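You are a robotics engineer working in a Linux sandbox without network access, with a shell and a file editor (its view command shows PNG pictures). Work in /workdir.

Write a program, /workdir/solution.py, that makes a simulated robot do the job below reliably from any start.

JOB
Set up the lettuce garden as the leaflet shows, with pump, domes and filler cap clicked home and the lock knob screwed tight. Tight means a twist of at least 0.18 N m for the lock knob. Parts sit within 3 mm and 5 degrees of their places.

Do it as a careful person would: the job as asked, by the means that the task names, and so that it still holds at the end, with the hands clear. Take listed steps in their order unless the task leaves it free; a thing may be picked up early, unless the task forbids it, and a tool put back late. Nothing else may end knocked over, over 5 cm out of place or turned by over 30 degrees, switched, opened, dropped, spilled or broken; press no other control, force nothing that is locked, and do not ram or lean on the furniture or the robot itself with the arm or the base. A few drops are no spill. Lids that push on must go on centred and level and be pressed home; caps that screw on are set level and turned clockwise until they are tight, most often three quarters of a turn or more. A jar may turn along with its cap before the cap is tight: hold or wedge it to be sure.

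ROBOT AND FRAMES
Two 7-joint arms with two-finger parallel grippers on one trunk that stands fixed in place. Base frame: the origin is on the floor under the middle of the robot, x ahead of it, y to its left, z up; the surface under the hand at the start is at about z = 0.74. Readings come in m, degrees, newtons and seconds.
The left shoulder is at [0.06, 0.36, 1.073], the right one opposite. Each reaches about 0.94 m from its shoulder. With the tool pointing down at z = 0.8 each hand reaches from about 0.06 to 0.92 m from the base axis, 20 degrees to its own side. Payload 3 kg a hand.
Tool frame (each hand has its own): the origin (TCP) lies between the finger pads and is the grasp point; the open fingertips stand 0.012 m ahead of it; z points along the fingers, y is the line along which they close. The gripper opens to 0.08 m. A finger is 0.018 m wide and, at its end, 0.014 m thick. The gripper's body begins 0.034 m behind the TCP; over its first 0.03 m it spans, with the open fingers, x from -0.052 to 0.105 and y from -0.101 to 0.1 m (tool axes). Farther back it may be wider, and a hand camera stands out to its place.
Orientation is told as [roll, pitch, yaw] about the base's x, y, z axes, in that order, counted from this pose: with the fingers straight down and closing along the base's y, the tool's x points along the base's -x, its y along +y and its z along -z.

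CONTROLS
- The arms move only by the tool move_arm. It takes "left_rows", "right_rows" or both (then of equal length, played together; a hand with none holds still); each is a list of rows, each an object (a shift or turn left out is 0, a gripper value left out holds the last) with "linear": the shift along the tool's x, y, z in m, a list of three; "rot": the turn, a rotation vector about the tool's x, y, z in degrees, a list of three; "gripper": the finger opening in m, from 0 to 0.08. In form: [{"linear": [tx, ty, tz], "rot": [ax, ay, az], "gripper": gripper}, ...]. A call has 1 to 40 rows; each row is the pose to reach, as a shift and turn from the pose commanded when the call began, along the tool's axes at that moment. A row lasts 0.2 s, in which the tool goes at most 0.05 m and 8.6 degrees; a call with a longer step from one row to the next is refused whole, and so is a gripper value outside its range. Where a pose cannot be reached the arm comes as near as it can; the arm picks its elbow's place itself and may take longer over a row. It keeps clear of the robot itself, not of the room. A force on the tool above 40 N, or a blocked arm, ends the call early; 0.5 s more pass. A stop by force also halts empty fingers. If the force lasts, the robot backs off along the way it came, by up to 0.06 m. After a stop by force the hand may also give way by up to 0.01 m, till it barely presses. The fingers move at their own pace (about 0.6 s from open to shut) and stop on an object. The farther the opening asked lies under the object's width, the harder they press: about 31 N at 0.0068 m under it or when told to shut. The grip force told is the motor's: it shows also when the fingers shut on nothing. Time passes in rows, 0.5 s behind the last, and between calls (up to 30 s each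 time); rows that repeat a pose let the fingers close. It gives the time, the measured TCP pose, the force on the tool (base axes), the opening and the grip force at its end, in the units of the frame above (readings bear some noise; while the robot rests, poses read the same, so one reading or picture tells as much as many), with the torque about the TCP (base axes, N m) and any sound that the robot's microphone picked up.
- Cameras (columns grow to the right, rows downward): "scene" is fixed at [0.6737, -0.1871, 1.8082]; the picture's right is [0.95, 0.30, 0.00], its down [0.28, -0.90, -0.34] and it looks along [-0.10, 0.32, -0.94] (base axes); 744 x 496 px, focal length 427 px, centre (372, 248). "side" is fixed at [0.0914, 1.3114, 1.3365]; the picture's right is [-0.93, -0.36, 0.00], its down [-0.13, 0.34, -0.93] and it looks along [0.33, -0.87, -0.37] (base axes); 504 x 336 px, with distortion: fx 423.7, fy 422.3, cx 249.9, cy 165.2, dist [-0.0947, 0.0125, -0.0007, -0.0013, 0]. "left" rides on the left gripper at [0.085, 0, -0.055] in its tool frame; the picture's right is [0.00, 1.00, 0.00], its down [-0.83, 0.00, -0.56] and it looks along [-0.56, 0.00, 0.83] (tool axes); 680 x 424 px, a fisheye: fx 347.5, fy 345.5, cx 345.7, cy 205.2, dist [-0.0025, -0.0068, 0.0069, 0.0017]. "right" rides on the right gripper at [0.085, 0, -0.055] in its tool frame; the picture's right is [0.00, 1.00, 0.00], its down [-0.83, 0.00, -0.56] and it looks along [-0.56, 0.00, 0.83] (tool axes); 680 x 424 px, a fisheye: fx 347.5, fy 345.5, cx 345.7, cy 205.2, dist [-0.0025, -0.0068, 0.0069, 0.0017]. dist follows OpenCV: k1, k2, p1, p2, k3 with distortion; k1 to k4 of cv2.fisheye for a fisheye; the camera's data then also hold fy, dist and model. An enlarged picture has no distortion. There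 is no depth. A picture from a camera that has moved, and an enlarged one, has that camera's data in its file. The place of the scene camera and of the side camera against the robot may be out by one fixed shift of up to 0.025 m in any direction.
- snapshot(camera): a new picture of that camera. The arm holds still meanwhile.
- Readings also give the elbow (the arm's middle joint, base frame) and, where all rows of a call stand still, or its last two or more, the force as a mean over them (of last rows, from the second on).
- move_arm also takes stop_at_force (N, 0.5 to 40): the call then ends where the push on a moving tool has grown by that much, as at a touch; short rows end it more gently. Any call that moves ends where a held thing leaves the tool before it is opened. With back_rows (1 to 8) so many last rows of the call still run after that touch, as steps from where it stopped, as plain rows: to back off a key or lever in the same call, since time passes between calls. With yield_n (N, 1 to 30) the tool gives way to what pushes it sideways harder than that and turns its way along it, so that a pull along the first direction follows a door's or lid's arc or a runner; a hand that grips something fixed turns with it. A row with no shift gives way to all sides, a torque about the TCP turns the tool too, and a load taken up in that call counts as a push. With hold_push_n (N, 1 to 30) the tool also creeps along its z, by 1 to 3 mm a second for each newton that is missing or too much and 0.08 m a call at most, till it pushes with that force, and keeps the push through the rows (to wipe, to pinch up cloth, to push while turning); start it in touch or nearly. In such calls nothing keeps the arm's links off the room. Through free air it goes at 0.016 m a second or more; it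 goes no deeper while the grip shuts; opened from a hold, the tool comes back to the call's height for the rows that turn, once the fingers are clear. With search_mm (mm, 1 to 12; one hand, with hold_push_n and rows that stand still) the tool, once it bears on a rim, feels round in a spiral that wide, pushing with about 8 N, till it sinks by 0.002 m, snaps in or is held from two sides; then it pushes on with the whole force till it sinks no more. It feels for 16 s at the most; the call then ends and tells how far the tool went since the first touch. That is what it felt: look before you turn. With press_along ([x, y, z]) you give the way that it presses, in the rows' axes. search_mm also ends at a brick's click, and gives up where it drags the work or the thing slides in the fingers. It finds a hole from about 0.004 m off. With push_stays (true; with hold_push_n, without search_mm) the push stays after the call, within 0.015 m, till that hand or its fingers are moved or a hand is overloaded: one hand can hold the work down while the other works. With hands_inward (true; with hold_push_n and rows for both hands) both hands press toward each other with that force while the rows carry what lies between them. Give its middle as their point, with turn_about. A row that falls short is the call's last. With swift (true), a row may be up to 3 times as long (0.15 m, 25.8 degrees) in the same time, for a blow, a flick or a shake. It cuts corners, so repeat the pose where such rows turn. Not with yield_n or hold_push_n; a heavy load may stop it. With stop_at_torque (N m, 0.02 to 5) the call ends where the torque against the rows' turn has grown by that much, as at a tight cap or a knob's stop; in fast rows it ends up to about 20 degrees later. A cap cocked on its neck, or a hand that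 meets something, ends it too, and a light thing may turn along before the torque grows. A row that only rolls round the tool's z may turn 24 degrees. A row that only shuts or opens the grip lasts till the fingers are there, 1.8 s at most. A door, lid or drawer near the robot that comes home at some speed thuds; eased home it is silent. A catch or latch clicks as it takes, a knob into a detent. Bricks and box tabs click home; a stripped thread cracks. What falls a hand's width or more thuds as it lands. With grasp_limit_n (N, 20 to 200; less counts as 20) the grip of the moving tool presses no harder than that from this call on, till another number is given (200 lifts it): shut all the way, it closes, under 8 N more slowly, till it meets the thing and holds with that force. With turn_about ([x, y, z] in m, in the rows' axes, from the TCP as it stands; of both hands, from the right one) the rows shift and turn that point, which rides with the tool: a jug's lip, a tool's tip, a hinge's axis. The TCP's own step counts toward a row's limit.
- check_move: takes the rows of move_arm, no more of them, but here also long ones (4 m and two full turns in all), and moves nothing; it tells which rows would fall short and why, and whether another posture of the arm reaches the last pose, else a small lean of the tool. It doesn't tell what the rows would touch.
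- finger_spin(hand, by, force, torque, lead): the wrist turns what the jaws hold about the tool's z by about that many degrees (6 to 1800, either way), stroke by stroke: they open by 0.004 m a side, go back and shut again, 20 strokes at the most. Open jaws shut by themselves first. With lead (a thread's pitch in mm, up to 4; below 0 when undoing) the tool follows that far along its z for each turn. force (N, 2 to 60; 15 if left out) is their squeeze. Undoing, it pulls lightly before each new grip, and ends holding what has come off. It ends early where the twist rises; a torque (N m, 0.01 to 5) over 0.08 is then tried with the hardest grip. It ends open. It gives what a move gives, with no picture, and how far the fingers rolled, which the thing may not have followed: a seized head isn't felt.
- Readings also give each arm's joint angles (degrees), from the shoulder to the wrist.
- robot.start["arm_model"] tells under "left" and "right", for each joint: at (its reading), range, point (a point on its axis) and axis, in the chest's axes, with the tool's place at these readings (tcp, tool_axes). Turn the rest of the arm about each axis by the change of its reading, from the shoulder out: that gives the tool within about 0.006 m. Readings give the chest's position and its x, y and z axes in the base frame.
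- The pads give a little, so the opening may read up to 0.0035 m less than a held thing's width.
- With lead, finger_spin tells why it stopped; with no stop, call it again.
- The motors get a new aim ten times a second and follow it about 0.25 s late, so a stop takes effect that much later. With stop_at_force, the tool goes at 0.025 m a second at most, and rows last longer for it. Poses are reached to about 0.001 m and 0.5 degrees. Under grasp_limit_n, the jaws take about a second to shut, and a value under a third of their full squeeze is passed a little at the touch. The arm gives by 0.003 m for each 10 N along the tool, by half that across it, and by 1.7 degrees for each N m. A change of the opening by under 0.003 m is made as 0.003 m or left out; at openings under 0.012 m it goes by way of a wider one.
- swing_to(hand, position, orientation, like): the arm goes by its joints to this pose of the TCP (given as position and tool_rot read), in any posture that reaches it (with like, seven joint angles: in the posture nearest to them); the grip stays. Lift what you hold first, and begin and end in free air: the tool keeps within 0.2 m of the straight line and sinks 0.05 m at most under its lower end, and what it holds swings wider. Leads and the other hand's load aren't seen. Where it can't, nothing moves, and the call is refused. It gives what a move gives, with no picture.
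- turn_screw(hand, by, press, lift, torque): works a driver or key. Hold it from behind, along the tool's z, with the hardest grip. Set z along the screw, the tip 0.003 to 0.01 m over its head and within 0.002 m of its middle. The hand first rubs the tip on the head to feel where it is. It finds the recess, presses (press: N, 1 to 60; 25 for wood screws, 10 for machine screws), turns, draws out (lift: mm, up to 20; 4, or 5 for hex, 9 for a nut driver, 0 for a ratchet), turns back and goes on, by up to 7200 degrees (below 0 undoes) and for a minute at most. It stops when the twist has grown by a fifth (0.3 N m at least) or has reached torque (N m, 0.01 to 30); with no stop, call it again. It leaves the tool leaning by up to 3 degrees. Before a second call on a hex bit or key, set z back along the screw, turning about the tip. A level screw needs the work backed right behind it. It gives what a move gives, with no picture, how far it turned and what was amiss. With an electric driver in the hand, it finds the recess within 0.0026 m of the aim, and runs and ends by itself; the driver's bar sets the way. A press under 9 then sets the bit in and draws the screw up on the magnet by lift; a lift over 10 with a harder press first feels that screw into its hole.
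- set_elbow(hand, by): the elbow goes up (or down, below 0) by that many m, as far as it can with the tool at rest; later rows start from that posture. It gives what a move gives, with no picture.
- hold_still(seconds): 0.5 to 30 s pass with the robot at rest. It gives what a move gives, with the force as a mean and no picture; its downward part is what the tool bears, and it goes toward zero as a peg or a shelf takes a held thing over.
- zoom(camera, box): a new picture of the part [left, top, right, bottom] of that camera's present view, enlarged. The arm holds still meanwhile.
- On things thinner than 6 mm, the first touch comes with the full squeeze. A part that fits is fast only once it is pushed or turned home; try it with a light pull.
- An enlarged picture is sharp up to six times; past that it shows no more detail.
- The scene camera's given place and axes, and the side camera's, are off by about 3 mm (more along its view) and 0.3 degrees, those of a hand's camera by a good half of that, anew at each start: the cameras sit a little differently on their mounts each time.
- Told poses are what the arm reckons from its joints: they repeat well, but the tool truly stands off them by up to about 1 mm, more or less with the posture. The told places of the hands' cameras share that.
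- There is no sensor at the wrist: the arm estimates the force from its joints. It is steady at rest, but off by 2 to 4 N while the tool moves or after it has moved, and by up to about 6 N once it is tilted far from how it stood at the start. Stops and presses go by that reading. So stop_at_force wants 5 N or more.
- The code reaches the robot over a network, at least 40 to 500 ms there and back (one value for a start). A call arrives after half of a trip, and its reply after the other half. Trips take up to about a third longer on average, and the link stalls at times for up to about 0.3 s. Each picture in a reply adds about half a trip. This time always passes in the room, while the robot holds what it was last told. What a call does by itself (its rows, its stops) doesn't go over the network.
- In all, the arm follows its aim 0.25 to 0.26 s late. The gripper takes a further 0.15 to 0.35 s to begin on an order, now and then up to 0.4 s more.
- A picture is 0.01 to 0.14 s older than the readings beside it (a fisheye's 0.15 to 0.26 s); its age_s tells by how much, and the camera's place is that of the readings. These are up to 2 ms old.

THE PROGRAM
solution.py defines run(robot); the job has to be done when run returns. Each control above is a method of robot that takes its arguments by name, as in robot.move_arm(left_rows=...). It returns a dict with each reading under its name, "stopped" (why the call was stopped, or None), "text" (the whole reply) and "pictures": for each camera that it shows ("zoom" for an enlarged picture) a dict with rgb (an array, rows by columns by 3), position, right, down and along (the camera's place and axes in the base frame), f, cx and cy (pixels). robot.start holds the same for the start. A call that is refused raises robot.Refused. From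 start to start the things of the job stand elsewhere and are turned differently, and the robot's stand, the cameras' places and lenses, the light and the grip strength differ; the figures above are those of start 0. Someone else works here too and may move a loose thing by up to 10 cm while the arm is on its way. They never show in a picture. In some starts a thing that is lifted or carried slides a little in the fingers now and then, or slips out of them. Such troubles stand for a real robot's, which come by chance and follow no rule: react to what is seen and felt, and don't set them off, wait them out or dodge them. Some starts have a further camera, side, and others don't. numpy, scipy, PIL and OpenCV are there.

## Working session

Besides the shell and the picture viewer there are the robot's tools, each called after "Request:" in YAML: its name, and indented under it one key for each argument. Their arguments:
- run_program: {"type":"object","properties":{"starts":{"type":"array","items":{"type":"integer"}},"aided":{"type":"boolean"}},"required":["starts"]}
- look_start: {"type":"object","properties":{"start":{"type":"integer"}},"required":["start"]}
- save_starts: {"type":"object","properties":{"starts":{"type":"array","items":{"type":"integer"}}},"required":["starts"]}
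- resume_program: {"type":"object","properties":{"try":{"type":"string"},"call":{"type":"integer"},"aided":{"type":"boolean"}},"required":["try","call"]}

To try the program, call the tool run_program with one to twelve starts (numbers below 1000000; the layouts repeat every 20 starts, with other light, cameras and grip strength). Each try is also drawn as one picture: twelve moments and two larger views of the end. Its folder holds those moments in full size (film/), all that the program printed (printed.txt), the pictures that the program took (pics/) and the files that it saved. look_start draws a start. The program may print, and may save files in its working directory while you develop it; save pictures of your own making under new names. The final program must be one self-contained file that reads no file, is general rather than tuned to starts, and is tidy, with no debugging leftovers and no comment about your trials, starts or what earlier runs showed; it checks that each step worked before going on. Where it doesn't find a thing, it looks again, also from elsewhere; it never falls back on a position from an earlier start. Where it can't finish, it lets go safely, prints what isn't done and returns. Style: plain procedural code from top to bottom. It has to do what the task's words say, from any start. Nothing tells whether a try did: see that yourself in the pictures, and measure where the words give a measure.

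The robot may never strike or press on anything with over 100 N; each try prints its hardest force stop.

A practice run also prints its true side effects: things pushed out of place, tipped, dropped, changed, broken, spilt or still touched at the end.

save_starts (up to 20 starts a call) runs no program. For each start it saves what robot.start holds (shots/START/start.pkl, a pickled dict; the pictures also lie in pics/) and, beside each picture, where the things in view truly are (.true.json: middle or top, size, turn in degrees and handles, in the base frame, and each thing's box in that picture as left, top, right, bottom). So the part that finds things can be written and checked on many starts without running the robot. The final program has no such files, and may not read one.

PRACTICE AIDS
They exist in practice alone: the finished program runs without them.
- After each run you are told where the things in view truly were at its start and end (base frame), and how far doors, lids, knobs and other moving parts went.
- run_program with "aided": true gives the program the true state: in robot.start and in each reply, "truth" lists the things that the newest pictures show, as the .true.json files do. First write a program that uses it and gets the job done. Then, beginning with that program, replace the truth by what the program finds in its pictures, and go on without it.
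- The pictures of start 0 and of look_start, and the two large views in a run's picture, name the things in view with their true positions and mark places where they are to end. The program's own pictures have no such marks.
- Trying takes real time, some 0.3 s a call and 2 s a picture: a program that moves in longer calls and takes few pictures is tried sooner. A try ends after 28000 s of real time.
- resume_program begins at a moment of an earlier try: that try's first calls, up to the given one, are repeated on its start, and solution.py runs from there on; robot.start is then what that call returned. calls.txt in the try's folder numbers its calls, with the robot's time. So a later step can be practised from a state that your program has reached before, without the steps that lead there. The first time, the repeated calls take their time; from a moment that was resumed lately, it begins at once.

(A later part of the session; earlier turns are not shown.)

View /tmp/m.png

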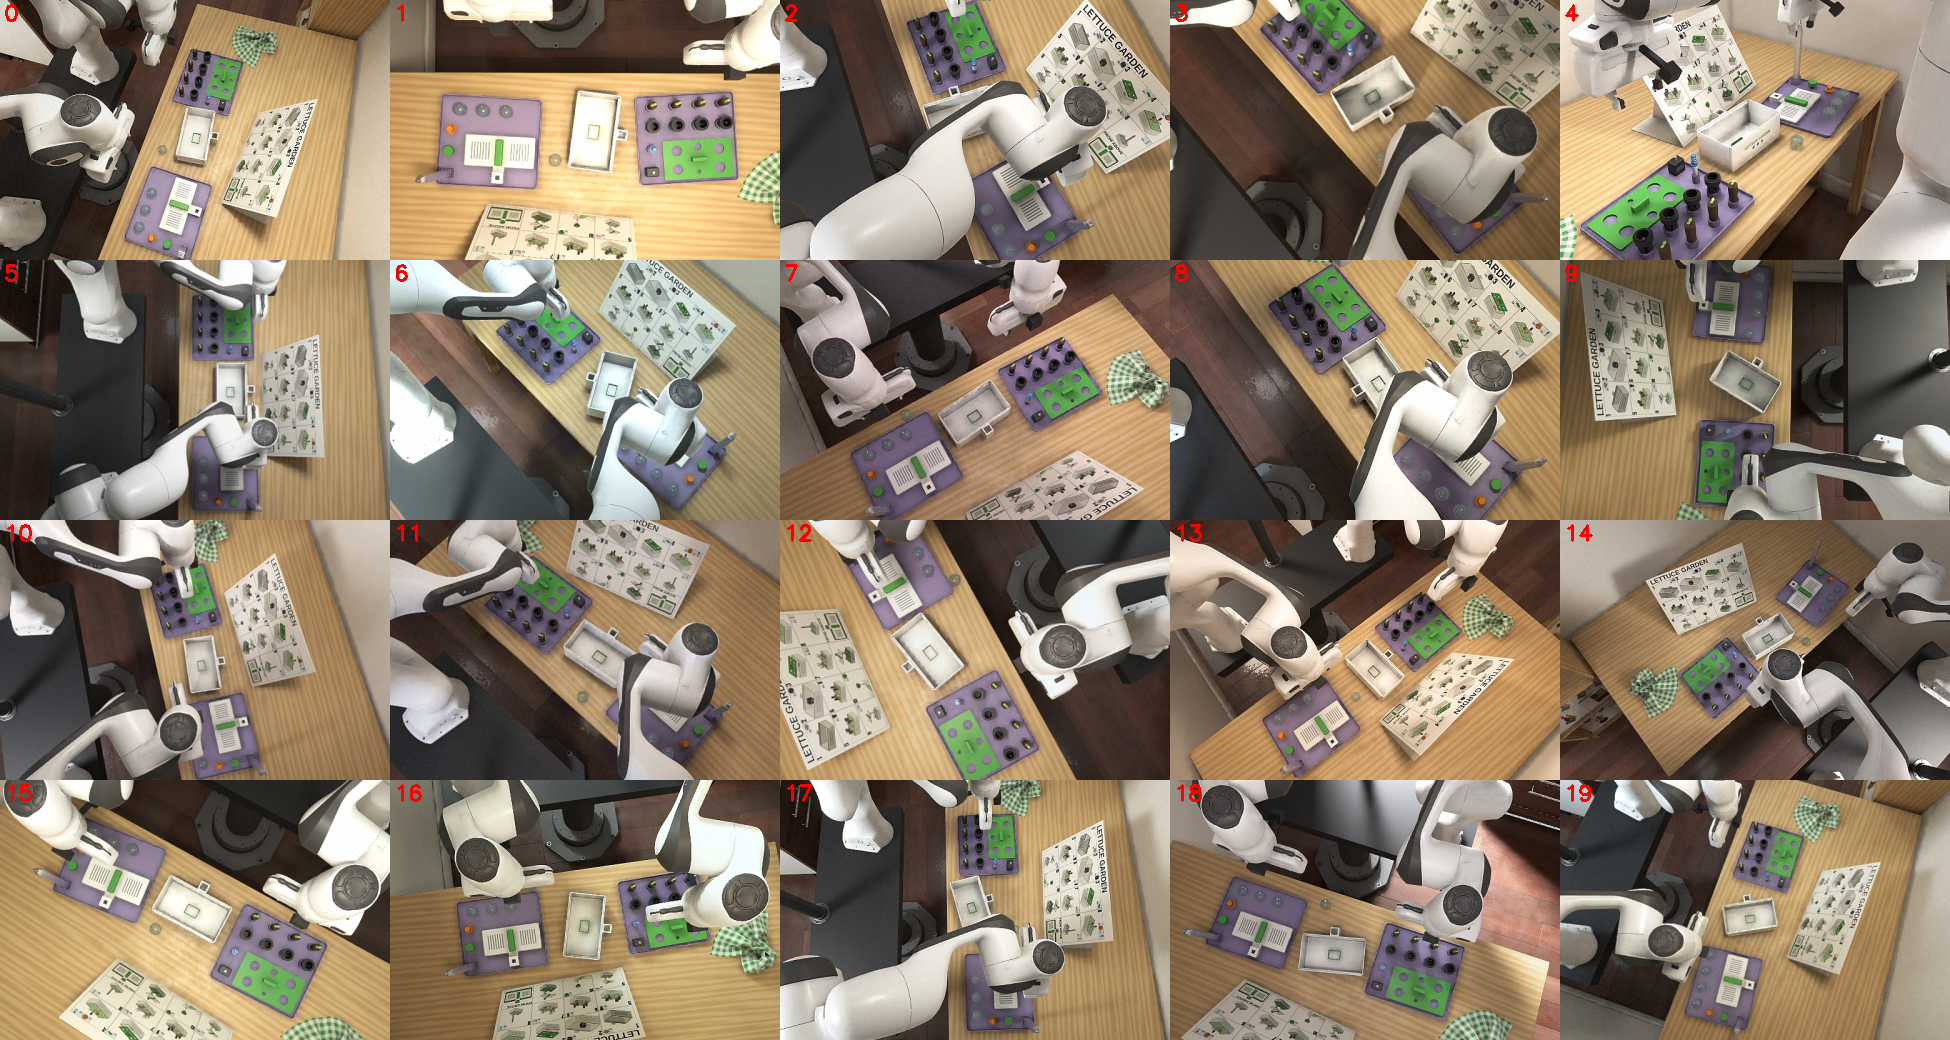

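```bash
cd /workdir && wc -l src/*.py && cat src/h_work.py
```

```text
   90 src/a_geom.py
  154 src/b_parts.py
  159 src/c_fit.py
  163 src/d_arm.py
  213 src/e_find.py
   97 src/f_plan.py
  147 src/g_look.py
  382 src/h_work.py
 1405 total


# ---------------------------------------------------------------- handling

def look_at(hand, kind, pose):
    return look(hand, carry(pose, HULLS[kind]), 0.01)


def standing_leeway(kind, shift, tilt):
    return [shift, shift, shift, tilt, tilt, 1 if LOOKS[kind].period else 0.01]


def is_held(load):
    return abs(opening(load.hand) + MM - HANDLING[load.thing.kind].width) < 3 * MM


def pick(thing, way):
    """Looks at a part from above and again from between the fingers, grips it and lifts it off."""
    hand, kind, how = way.hand, thing.kind, HANDLING[thing.kind]

    def grip(height):
        return raised(grip_pose(kind, thing.pose, way.yaw, way.lean), height)

    park(HANDS[hand == "left"])
    travel(hand, grip(0.12 if kind in LARGE else 0.065))
    views = [look_at(hand, kind, thing.pose)]
    found = sighting(views[0], kind, thing.pose, 2.5 * MM, hiding(thing))
    note("sight", kind, found.quality, found.score, (found.pose - thing.pose)[:3, 3] / MM, err(kind, found.pose))
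    confirm(thing, found)
    thing.pose, thing.sure = found.pose, False
    go(hand, grip(0.04), pace=0.02, gripper=how.width + GAPE)
    go(hand, grip(0.006), pace=0.005, stop_at_force=8)
    views.append(look_at(hand, kind, thing.pose))
    others = hiding(thing) + holder(kind, thing.pose)
    found = fit(views, SHAPES[kind], thing.pose, standing_leeway(kind, 1.5, 0.05), others)
    close = fit(views[1:], SHAPES[kind], found.pose, standing_leeway(kind, 0.3, 0.05), others, FINE)
    note("again", kind, close.quality, found.quality, (found.pose - thing.pose)[:3, 3] / MM, (close.pose - found.pose)[:3, 3] / MM, err(kind, found.pose))
    confirm(thing, close)
    thing.pose = found.pose
    move(hand, grip(0), pace=0.002, stop_at_force=6)
    astray = carry(inv(tool(hand)), grip(0)[:3, 3])
    set_fingers(hand, 0, grasp_limit_n=how.squeeze)
    hold = frame(astray * [1, 0, 1]) @ inv(grip_pose(kind, np.eye(4), way.yaw, way.lean))
    load = NS(thing=thing, hand=hand, hold=hold, turn=way.turn, origin=thing.pose, misses=0)
    note("gripped", kind, opening(hand), astray / MM)
    if norm(astray) > 4 * MM or not is_held(load):
        raise Trouble(f"the {kind} was not gripped")
    state.load, thing.sure = load, True
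    if not LOOKS[kind].foot:
        state.vacant.append(middle_of(kind, thing.pose) - UP * (FLOORS.get(kind, TRAY) - TRAY))
    go(hand, raised(tool(hand), (LOOKS[kind].foot + 12) * MM), pace=0.012)


def measure_hold(load):
    """Measures how the load lies in the fingers, where it may have slid or swung."""
    kind, how = load.thing.kind, HANDLING[load.thing.kind]
    view = look_at(load.hand, kind, tool(load.hand) @ load.hold)
    shape = SHAPES[kind]
    twist = 2 if kind == "pump" else 0.3 if how.flat else 0.01
    roll, tilt = (0.01, 0.01) if kind == "knob" else (0.3, np.degrees(2 * MM / norm(HULLS[kind] - how.grip, axis=1).max()))
    kept = fit([view], shape, view.tool @ load.hold, [0.3, 0.3, 0.3, roll, tilt / 5, twist], (), FINE, view.tool)
    starts = [home_in(view, shape, view.tool @ frame([0, 0, 0.003], spin([0, 3 * k * tilt, 0])) @ load.hold, 2 * MM,
                      view.tool[:3, [0, 2, 1]].T, view.tool[:3, 3], tilt) for k in range(-2, 3)]
    slid = max((fit([view], shape, start, [1, 0.3, 1, roll, tilt, twist], (), FINE, view.tool) for start in starts),
               key=lambda each: each.quality)
    found = slid if slid.quality > kept.quality + 0.12 else kept
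    change = inv(view.tool) @ found.pose @ inv(load.hold)
    note("hold", "SLID" if found is slid else "kept", kind, kept.quality, slid.quality, change[:3, 3] / MM, Rotation.from_matrix(change[:3, :3]).as_rotvec(degrees=True), err(kind, found.pose))
    if not is_held(load):
        raise Trouble(f"the {kind} has left the fingers")
    load.hold = inv(view.tool) @ found.pose
    return found.quality


def nominal(thing):
    """The pose of a part of the garden, level and at the height that its seat gives it."""
    height = TABLE if thing.kind == "base" else nominal(thing.host)[2, 3] + thing.seat[2, 3]
    return upright([*thing.pose[:2, 3], height], heading(thing.pose[:, 0]))


def pin_down(hand, base):
    """Measures the bare base from three sides. A fit may take one edge of its rim for the other, so both are tried."""
    views, leeway = views_of(hand, base), [2, 2, 0.15, 0.03, 0.03, 1]
    found = fit(views, SHAPES["base"], nominal(base), leeway, hiding(base))
    for _ in range(2):
        starts = [found.pose @ offset(x, y) for x in (-RIM, 0, RIM) for y in (-RIM, 0, RIM)]
        found = max((fit(views, SHAPES["base"], start, leeway, hiding(base), FINE) for start in starts),
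                    key=lambda each: each.quality)
    note("pinned", "base", found.quality, (found.pose - nominal(base))[:3, 3] / MM, err("base", found.pose))
    confirm(base, found)
    relocate(base, found.pose)


def measure_host(load, host, point):
    """Measures the part of the garden that is to take the load, most closely round a point."""
    hand, kind, deck = load.hand, host.kind, the("deck")
    held = [(SHAPES[load.thing.kind], tool(hand) @ load.hold)]
    others = hiding(host, load.thing) + held
    views = [look(hand, point, radius) for radius in (0.11, 0.035)[kind not in LARGE:2 - (load.thing is deck)]]
    if kind == "base" and in_garden(deck):
        found = sighting(views[0], "deck", nominal(deck), 2 * MM, hiding(deck, load.thing) + held)
        note("guide", "deck", found.quality, (found.pose - nominal(deck))[:3, 3] / MM, err("deck", found.pose))
        confirm(deck, found)
        relocate(deck, found.pose)
    pose, tilt = (host.pose, 1.5) if kind == "hood" else (nominal(host), 0.3 if kind == "post" else 0.03)
    leeway = [2, 2, 0.15, tilt, tilt, 1 if LOOKS[kind].period else 0.01]
    near, far = (fit(views, SHAPES[kind], start, leeway, others, about=frame(point))
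                 for start in (pose, home_in(views[0], SHAPES[kind], pose, 2 * MM, np.eye(3), point, kind in LARGE, others)))
    found = far if far.quality > near.quality + 0.1 else near
    note("host", kind, found.quality, near.quality, far.quality, (found.pose - nominal(host))[:3, 3] / MM, angle_between(found.pose[:3, 2], UP), err(kind, found.pose))
    confirm(host, found)
    relocate(host, found.pose)


def line_up(load, host, seat):
    """Hovers by the place, measures the load and its host, and gives the tool pose that seats the load."""
    kind, how = load.thing.kind, HANDLING[load.thing.kind]

    def seated():
        place = host.pose @ seat @ offset(yaw=load.turn)
        return upright(place[:3, 3], heading(place[:, 0])) @ inv(load.hold)

    def measure():
        if measure_hold(load) < 0.3:
            raise Trouble(f"the {kind} lies askew in the fingers")
        measure_host(load, host, (host.pose @ seat)[:3, 3] + UP * how.entry * (kind != "hood"))

    hover = raised(seated(), how.entry + 0.025)
    if how.peek:
        x, y, height = np.array(how.peek) * MM
        aside = (host.pose @ seat)[:3, 3] - carry(seated(), [x, y, 0.03])
        hover = within_reach(load.hand, frame(aside * [1, 1, 0] + UP * height) @ seated())
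    park(HANDS[load.hand == "left"])
    travel(load.hand, hover)
    measure()
    if kind == "deck":
        go(load.hand, raised(seated(), how.entry + 0.015), pace=0.02)
        measure()
    return seated()


def press(hand, force, **options):
    downward = (tool(hand)[:3, :3].T @ -UP).tolist()
    command("move_arm", **{hand + "_rows": [{}] * 8}, hold_push_n=force, press_along=downward, **options)


def insert(load, host, goal):
    """Feels the load into its place and presses it home."""
    hand, kind, how = load.hand, load.thing.kind, HANDLING[load.thing.kind]

    def left():
        return tool(hand)[2, 3] - goal[2, 3]

    go(hand, raised(goal, how.entry + 0.015), pace=0.02)
    go(hand, raised(goal, how.entry + 0.003), pace=0.004, stop_at_force=8)
    state.heard = ""
    stopped = move(hand, raised(goal, max(how.entry - 0.006, how.short)), pace=0.0015, stop_at_force=6)
    note("entry", kind, "STOPPED" if stopped else "", (tool(hand) - goal)[:3, 3] / MM)
    if stopped and is_held(load) and left() > how.entry - 0.0015 and kind not in ("dome", "knob"):
        press(hand, max(how.push, 8), search_mm=4)
        note("search", kind, (tool(hand) - goal)[:3, 3] / MM)
        shift = frame((tool(hand) - goal)[:3, 3] * [1, 1, 0])
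        goal = shift @ goal
        relocate(host, shift @ host.pose)
    if left() > how.short + 0.002 and how.entry > 0.012:
        stopped = move(hand, raised(goal, how.short + 0.001), pace=0.003, stop_at_force=8)
        note("slide", kind, "STOPPED" if stopped else "", (tool(hand) - goal)[:3, 3] / MM)
    for force in (how.push, 30) if how.clicks else (how.push,):
        if force and is_held(load) and left() < how.short + max(how.entry / 2, 0.01):
            press(hand, force)
            note("press", kind, force, (tool(hand) - goal)[:3, 3] / MM, state.heard)
        if "snap" in state.heard:
            break
    if how.clicks and "snap" not in state.heard:
        raise Trouble(f"the {kind} did not click home")
    if not how.clicks and left() > how.short + how.slack:
        raise Trouble(f"the {kind} did not go in")


def screw_down(hand):
    """Turns the knob until a fresh grip gets it no farther; one that binds early is taken off again."""
    start, rolled, stops = tool(hand), 0, 0
    for _ in range(8):
        reply = command("finger_spin", hand=hand, by=1440, force=20, torque=KNOB_TWIST, lead=1.0)
        rolled += reply["fingers rolled"]
        stops = stops + 1 if "twist" in (reply["stopped"] or "") else 0
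        note("spin", rolled, tool(hand)[:3, 3], reply["stopped"])
        if stops > 1 and reply["fingers rolled"] < 45:
            break
        if tool(hand)[2, 3] > start[2, 3] + MM:
            set_fingers(hand, HANDLING["knob"].width + GAPE)
            move(hand, raised(start, -KNOB_TRAVEL * MM / 2), pace=0.002, stop_at_force=6)
    else:
        raise Impasse("the knob did not come tight")
    if rolled < 1400:
        command("finger_spin", hand=hand, by=-rolled - 400, force=30, lead=-1.0)
        raise Trouble("the knob bound before it was down")


def settled(views, thing):
    """The best fit to a part in or above its place, and whether it stands proud of its seat."""
    kind, shape, others, fits = thing.kind, SHAPES[thing.kind], hiding(thing), []
    leeway = standing_leeway(kind, 1, 1.5 if kind in LARGE else 0.2)
    for height in np.arange(0, min(HANDLING[kind].entry, 0.02), 0.004):
        pose = raised(thing.pose, height)
        for start in (pose, home_in(views[-1], shape, pose, 1.2 * MM, np.eye(3), pose[:3, 3], kind in LARGE, others)):
            found = fit(views, shape, start, leeway, others)
            found.proud = (middle_of(kind, found.pose) - middle_of(kind, thing.pose))[2] > HANDLING[kind].slack
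            fits.append(found)
    return max(fits, key=lambda each: each.quality - 0.1 * each.proud)


def inspect(hand, thing):
    """Draws the hand away from a part that it has let go, and checks that the part has gone all the way down."""
    kind = thing.kind
    views = [look_at(hand, kind, thing.pose)]
    go(hand, raised(tool(hand), 0.06), pace=0.02)
    found = settled([*views, look_at(hand, kind, thing.pose)], thing)
    note("placed", kind, found.quality, (found.pose - thing.pose)[:3, 3] / MM, angle_between(found.pose[:3, 2], UP), found.proud, err(kind, thing.pose))
    if found.proud or found.quality < 0.25:
        found = settled(views_of(hand, thing), thing)
        note("REPLACED", kind, found.quality, (found.pose - thing.pose)[:3, 3] / MM, angle_between(found.pose[:3, 2], UP), found.proud, err(kind, thing.pose))
    if found.proud or found.quality < 0.2:
        thing.host, thing.pose, thing.sure = None, found.pose, found.quality >= 0.2
        raise Trouble(f"the {kind} does not sit in its place")
    if kind in LARGE:
        relocate(thing, found.pose)


def place(load, host, seat):
    """Seats the load and lets it go. A click or the knob's twist shows that it is home, or else a look."""
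    hand, thing, kind = load.hand, load.thing, load.thing.kind
    insert(load, host, line_up(load, host, seat))
    if kind == "knob":
        screw_down(hand)
    else:
        set_fingers(hand, HANDLING[kind].width + GAPE / 2)
    state.load, thing.host, thing.seat = None, host, seat
    thing.pose = host.pose @ seat @ frame(turn=spin([HOOD_SAG * (kind == "hood"), 0, 0]))
    if HANDLING[kind].clicks or kind == "knob":
        go(hand, raised(tool(hand), 0.06), pace=0.02)
    else:
        inspect(hand, thing)
    return thing


def put_down(load, spot):
    """Stands the load on the table or in its holder, and lets it go."""
    hand, kind = load.hand, load.thing.kind
    park(HANDS[hand == "left"])
    travel(hand, raised(spot @ inv(load.hold), 0.02 + LOOKS[kind].foot * MM))
    measure_hold(load)
    goal = upright(spot[:3, 3], heading(spot[:, 0])) @ inv(load.hold)
    go(hand, raised(goal, 0.01 + LOOKS[kind].foot * MM), pace=0.01)
    move(hand, raised(goal, -0.002), pace=0.002, stop_at_force=5)
    set_fingers(hand, HANDLING[kind].width + GAPE)
    state.load, load.thing.pose = None, spot
    go(hand, raised(tool(hand), 0.05), pace=0.02)


def hand_over(thing, goal):
    """Stands a part where a hand that reaches its place can take it, and tells the way from there."""
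    for spot in sorted(state.vacant, key=lambda each: abs(each[1] - goal[1, 3])):
        if any(covers(other, spot, LOOKS[thing.kind].radius + 5) for other in state.things):
            continue
        was, first = thing.pose, best_way(thing, frame(spot), leans=(0, 12, 24))
        thing.pose = frame(spot)
        second = first and best_way(thing, goal)
        thing.pose = was
        if second:
            fetch(thing, first)
            put_down(state.load, upright(spot, first.turn))
            return best_way(thing, goal)


def fetch(thing, way):
    note("way", thing.kind, way)
    if way.hand not in state.mount:
        calibrate(way.hand)
    if landmark().kind == "base":
        pin_down(way.hand, landmark())
    pick(thing, way)


def take(kind, goal):
    """Picks up the part of this kind that is easiest to bring to the goal pose."""
    loose = [thing for thing in state.things if thing.kind == kind and not in_garden(thing)]
    loose = [thing for thing in loose if apart(thing.pose, goal) < 0.01] or loose
    ways = [(way, thing) for thing in loose for way in [best_way(thing, goal)] if way]
    way, thing = min(ways, key=lambda each: each[0].effort) if ways else (hand_over(loose[0], goal), loose[0])
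    if not way:
        raise Trouble(f"no hand reaches both the {kind} and its place")
    fetch(thing, way)


# ---------------------------------------------------------------- the job

def back_off():
    """Draws the hands up and away from the work, and notes a load that has been lost."""
    load = state.load
    if load and not is_held(load):
        lost = tool(load.hand) @ load.hold
        load.thing.pose = upright([*lost[:2, 3], FLOORS.get(load.thing.kind, TRAY)], heading(lost[:, 0]))
        load.thing.sure, state.load = False, None
    for hand in HANDS:
        if not carrying(hand):
            set_fingers(hand, min(0.08, opening(hand) + GAPE))
        if tool(hand)[2, 3] < PARKING[hand][2] - 0.01:
            move(hand, raised(tool(hand), 0.07), pace=0.008, stop_at_force=20)


def recover():
    back_off()
    if state.load:
        state.load.misses += 1
        if state.load.misses > 2:
            put_down(state.load, state.load.origin)
    for thing in state.things:
        if not thing.sure:
            seek(thing)
            break


def install(kind, host, seat):
    """Brings a part of this kind into its seat on the host, with a fresh look after whatever goes wrong."""
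    for attempt in range(ATTEMPTS):
        try:
            if attempt:
                recover()
            if lacking():
                survey()
            if not state.load:
                take(kind, raised(host.pose @ seat, HANDLING[kind].short))
            thing = place(state.load, host, seat)
            state.done.append(kind)
            return thing
        except Trouble as trouble:
            print(f"At the {kind}: {trouble}.")
            note("TROUBLE", kind, trouble)
    raise Impasse(f"the {kind} could not be set in its place")


def assemble():
    base = the("base")
    install("pump", base, offset(z=5))
    deck = install("deck", base, offset(z=85))
    install("cap", deck, offset(*CAP_HOLE, -7))
    install("gauge", deck, offset(*GAUGE_HOLE, -55))
    baskets = [install("basket", deck, offset(*hole, -40)) for hole in BASKET_HOLES]
    for basket in baskets:
        install("plug", basket, offset(z=4))
    for basket in baskets:
        install("dome", basket, offset(z=52))
    post = install("post", base, offset(*SOCKET, 25))
    hood = install("hood", post, offset(z=200))
    install("knob", hood, offset(z=19 + KNOB_TRAVEL))


def leave():
    """Puts back what is still held and takes both hands clear."""
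    back_off()
    if state.load:
        put_down(state.load, state.load.origin)
    for hand in HANDS:
        park(hand)


def run(robot):
    state.robot, state.reading = robot, robot.start
    try:
        for hand in HANDS:
            park(hand)
        survey()
        assemble()
        print("The lettuce garden is set up.")
    except (Trouble, Impasse) as trouble:
        undone = [kind for kind in HANDLING if state.done.count(kind) < COUNTS.get(kind, 1)]
        print(f"Stopped: {trouble}. Not done: {', '.join(undone)}.")
    try:
        leave()
    except Trouble as trouble:
        print(f"The hands could not be taken clear: {trouble}.")
```

```bash
cd /workdir && cat src/g_look.py src/f_plan.py
```

```text
# ---------------------------------------------------------------- getting about and looking round

SURVEY_LANES = {"left": (0.44, 0.17), "right": (-0.33, -0.08)}
SURVEY_ROUNDS = [(0.42, [((0.50, 0.71), 0.22, 0, 14), ((0.68,), 0.34, 0, -10)]),
                 (0.39, [((0.50, 0.75), 0.26, 30, 5)]),
                 (0.34, [((0.46, 0.66), 0.26, -25, 20)])]
SEEKING_VIEWS = [(0, 14), (30, -5), (-30, 5), (70, 20)]
CALIBRATION_VIEWS = [(0.24, 0, 0), (0.30, 0, 25), (0.36, 40, 0), (0.24, 90, 0), (0.24, 150, 0)]


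def the(kind):
    return next(thing for thing in state.things if thing.kind == kind)


def in_garden(thing):
    return thing.kind == "base" or thing.host is not None


def hiding(thing, *left_out):
    return neighbours(all_but(thing, *left_out), middle_of(thing.kind, thing.pose))


def landmark():
    """The part by which the garden is best found."""
    return next(the(kind) for kind in ("hood", "deck", "base") if in_garden(the(kind)))


def relocate(thing, pose):
    """Notes a thing's new pose; a part of the garden takes the whole garden along."""
    if in_garden(thing):
        turn = heading((pose @ inv(thing.pose))[:, 0])
        change = upright(pose[:3, 3] * [1, 1, 0], turn) @ frame(thing.pose[:3, 3] * [-1, -1, 0])
        for part in filter(in_garden, all_but(thing)):
            part.pose = change @ part.pose
    thing.pose, thing.sure = pose, True


def confirm(thing, found):
    """Demands a good fit; a little less so of a thing that has been looked for and found again."""
    if found.quality < LOOKS[thing.kind].crisp * max(1 - 0.12 * thing.doubts, 0.6):
        thing.doubts += 1
        (landmark() if in_garden(thing) else thing).sure = False
        raise Trouble(f"the {thing.kind} is not where it was")


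def go(hand, goal, by=move, **options):
    stopped = by(hand, goal, **options)
    if stopped:
        raise Trouble(f"the {hand} arm was stopped: {stopped}")


def carrying(hand):
    return state.load if state.load and state.load.hand == hand else None


def travel(hand, goal):
    """Goes up, across at the lowest height that has room for the hand and its load, and down. Empty fingers open."""
    start, load = tool(hand), carrying(hand)
    points = obstacles(state.load and state.load.thing)

    def roomy(pose):
        return (clearance(hand, pose, opening(hand), points) > 22
                and (not load or room(SHAPES[load.thing.kind], pose @ load.hold, points) > 22))

    for height in max(start[2, 3], goal[2, 3]) + np.arange(0, 0.32, 0.02):
        first, last = (within_reach(hand, raised(pose, height - pose[2, 3])) for pose in (start, goal))
        if all(roomy(pose) for pose in [*arc(hand, first, last), *course(hand, first, last, 0.03)]):
            break
    if height > start[2, 3] + 0.002:
        go(hand, first)
    go(hand, last, by=swing)
    if height > goal[2, 3] + 0.002 or not load and opening(hand) < 0.075:
        go(hand, goal, gripper=None if load else 0.08)


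def park(hand):
    if norm(tool(hand)[:3, 3] - PARKING[hand]) > 0.02:
        travel(hand, pointing_down(PARKING[hand], 0))


def glance(hand, point, radius, distance, inward, pitch):
    """A picture of what lies round a point, with the hand turned inward and pitched by so many degrees."""
    park(HANDS[hand == "left"])
    travel(hand, viewpoint(hand, point, distance, inward * np.sign(WRIST_MIDDLE[hand]), pitch))
    return look(hand, point, radius)


def views_of(hand, thing):
    """Pictures of a thing from three sides."""
    hull = carry(thing.pose, HULLS[thing.kind])
    middle, size = (hull.min(0) + hull.max(0)) / 2, norm(np.ptp(hull, axis=0)) / 2
    return [glance(hand, middle, size + 0.005, 0.2 + size, *side) for side in SEEKING_VIEWS[:3]]


def lacking():
    counts = {kind: COUNTS.get(kind, 1) - sum(thing.kind == kind for thing in state.things) for kind in LOOKS}
    return {kind: count for kind, count in counts.items() if count}


def survey():
    """Looks over the whole table, and again from other sides, until every part is found."""
    views = []
    for bar, sweeps in SURVEY_ROUNDS:
        for hand, (outer, inner) in SURVEY_LANES.items():
            for ahead, radius, inward, pitch in sweeps:
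                for spot in [(x, outer, TABLE) for x in ahead] + [(x, inner, TABLE) for x in ahead[::-1]]:
                    views.append(glance(hand, np.array(spot), radius, 0.52, inward, pitch))
        for kind, count in lacking().items():
            state.things += stocktake(views, kind, FLOORS.get(kind, TRAY), count, state.things, bar)
        note("survey", lacking(), " ".join(f"{t.kind}:{t.score:.2f}" for t in state.things))
        if not lacking():
            return
    raise Impasse("not found: " + ", ".join(lacking()))


def seek(thing):
    """Looks for a thing round its last known place. If a loose one is not there, all loose ones are forgotten."""
    kind, middle, views = thing.kind, middle_of(thing.kind, thing.pose), []
    hand = min((each for each in HANDS if not carrying(each)), key=lambda each: norm(shoulder(each) - middle))
    floor = thing.pose[2, 3] if in_garden(thing) else FLOORS.get(kind, TRAY)
    known = [other for other in all_but(thing, state.load and state.load.thing)
             if not (in_garden(thing) and in_garden(other))]
    size = (LOOKS[kind].radius + LOOKS[kind].top / 2) * MM
    for inward, pitch in SEEKING_VIEWS:
        views.append(glance(hand, np.array([*middle[:2], floor]), 0.11 + size, 0.33 + size, inward, pitch))
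        for found in stocktake(views, kind, floor, 1, known) if len(views) > 1 else []:
            note("seek", kind, len(views), found.score, (found.pose - thing.pose)[:3, 3] / MM, err(kind, found.pose))
            reversed_garden = in_garden(thing) and kind == "deck" and found.pose[:, 0] @ thing.pose[:, 0] < 0
            return relocate(thing, half_turned(kind, found.pose) if reversed_garden else found.pose)
    if in_garden(thing):
        raise Trouble("the garden was not found")
    state.things = list(filter(in_garden, state.things))


def calibrate(hand):
    """Finds how a hand's camera truly sits, from pictures of the deck taken from several sides."""
    deck = the("deck")
    views = [glance(hand, deck.pose[:3, 3], 0.12, *each) for each in CALIBRATION_VIEWS]
    start = sighting(views[0], "deck", deck.pose, 3 * MM, hiding(deck)).pose
    found = fit(views, SHAPES["deck"], start, [4, 4, 1, 0.3, 0.3, 2], hiding(deck),
                reaches=(6, 4, 3, 2, 1.2, 0.7, 0.5), mount_leeway=[2, 2, 2, 0.2, 0.2, 0.2])
    note("calibrated", hand, found.quality, (found.mount - CAMERA)[:3, 3] / MM, err("deck", found.pose))
    confirm(deck, found)
    state.mount[hand] = found.mount
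    relocate(deck, found.pose)

# ---------------------------------------------------------------- planning

def handling(grip, width, entry, push, squeeze=30, yaws=range(0, 360, 15), symmetry=15, leans=(0, 12, -12, 24, -24),
             short=0.0, slack=4.0, clicks=False, peek=None):
    """How a part is handled, in mm, newtons and degrees.

    grip is where the fingers take it and width how wide it is there. entry is how far it travels from the rim of
    its place to its seat, short how much of that it slides by itself because the fingers cannot follow, and
    slack how much higher than its seat it may seem to be when it is home.
    A part that hides its place is first held aside: peek is the place's x and y in the tool's axes and the height.
    """
    return NS(grip=np.array(grip) * MM, width=width * MM, entry=entry * MM, push=push, squeeze=squeeze, yaws=yaws,
              symmetry=symmetry, leans=leans, short=short * MM, slack=slack * MM, flat=len(yaws) <= 4, clicks=clicks,
              peek=peek)


HANDLING = {
    "pump": handling((0, 0, 50.8), 8, 10, 25, squeeze=60, symmetry=180, leans=(0,), clicks=True),
    "deck": handling((0, 0, 16), 43.5, 6, 8, squeeze=60, yaws=(90, 270), symmetry=360, leans=(0, 10, 20),
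                     slack=2, peek=(80, 0, 100)),
    "cap": handling((0, 0, 25), 16, 7, 22, squeeze=50, clicks=True),
    "gauge": handling((0, 0, 74), 14, 55, 6),
    "basket": handling((0, 0, 54.5), 38, 40, 6),
    "plug": handling((0, 0, 60), 22.5, 51, 0, squeeze=20, short=5),
    "dome": handling((0, 0, 24), 36.3, 3, 20, squeeze=25, clicks=True),
    "post": handling((0, 0, 199), 18, 60, 10, squeeze=60, yaws=range(0, 360, 90), symmetry=90, leans=(0, 12, 24, 33)),
    "hood": handling((0, -71.3, 26), 22, 30.5, 8, squeeze=60, yaws=(270, 90), symmetry=360, leans=(0, 10, 20),
                     peek=(65, 40, 55)),
    "knob": handling((0, 0, 24), 29.6, 5.5, 5, leans=(0,)),
}
PARKING = {"left": [0.38, 0.42, 1.13], "right": [0.38, -0.38, 1.13]}
GAPE = 14 * MM
HOOD_SAG = 3.3
KNOB_TRAVEL = 6
KNOB_TWIST = 0.3
ATTEMPTS = 7
HAND_CORNERS = np.array([[x, y, piece.high[2]] for piece in HAND_BODY for x in (piece.low[0], piece.high[0])
                         for y in (piece.low[1], piece.high[1])]) * MM
FOREARM = [box([-50, -120, -65], [250, 120, 300])]


def all_but(*left_out):
    return [thing for thing in state.things if not any(thing is each for each in left_out)]


def obstacles(*left_out):
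    return np.vstack([np.empty((0, 3)), *[carry(thing.pose, HULLS[thing.kind]) for thing in all_but(*left_out)]])


def room(shape, pose, points):
    """The distance from a shape to the nearest of the points, in mm."""
    return -depth_in(shape, carry(inv(pose), points) / MM).max(initial=-100)


def clearance(hand, pose, width, points):
    """The room round the fingers, the hand and the forearm at a tool pose, in mm."""
    points = points[norm(points - pose[:3, 3], axis=1) < 0.4]
    wrist = upright(carry(pose, WRIST), bearing(hand, pose[:3, 3]) + 180)
    return min(room(HAND_BODY + fingers(width), pose, points), room(FOREARM, wrist, points),
               (carry(pose, HAND_CORNERS)[:, 2].min() - TRAY - 8 * MM) / MM)


def grip_pose(kind, pose, yaw, lean):
    return pose @ pointing_down(HANDLING[kind].grip, yaw, lean)


def effort(hand, pose, headroom, width, points):
    """How awkward a tool pose is; infinite if it or the way up from it is out of reach, or if it has no room."""
    if not (reachable(hand, pose) and reachable(hand, raised(pose, headroom))):
        return np.inf
    free = clearance(hand, pose, width, points)
    if free < 1:
        return np.inf
    forward = carry(pose, HAND_CORNERS)[:, 0].max() - pose[0, 3]
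    return 100 / min(free, 25) + 40 * forward + 30 * abs(pose[1, 3] - shoulder(hand)[1])


def best_way(thing, goal, leans=()):
    """The easiest way for one hand to take a thing from where it stands to the goal pose, or None."""
    kind, how, points = thing.kind, HANDLING[thing.kind], obstacles(thing)
    best = None
    for hand in HANDS:
        for lean in leans or how.leans:
            if best and best.effort < abs(lean) + 20:
                continue
            ends = []
            for pose, headroom, width in ((thing.pose, 0.1, how.width + GAPE), (goal, how.entry + 0.03, how.width + GAPE / 2)):
                poses = {yaw: grip_pose(kind, pose, yaw, lean) for yaw in how.yaws}
                ends.append([(yaw, effort(hand, at, headroom, width, points), wrist_angles(hand, at)[2])
                             for yaw, at in poses.items()])
            for yaw, taking, first in ends[0]:
                for last_yaw, setting, last in ends[1]:
                    total = taking + setting + abs(lean) + abs(last - first) / 40
                    if (yaw - last_yaw) % how.symmetry == 0 and total < (best.effort if best else np.inf):
                        best = NS(hand=hand, yaw=yaw, lean=lean, turn=last_yaw - yaw, effort=total)
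    return best
```

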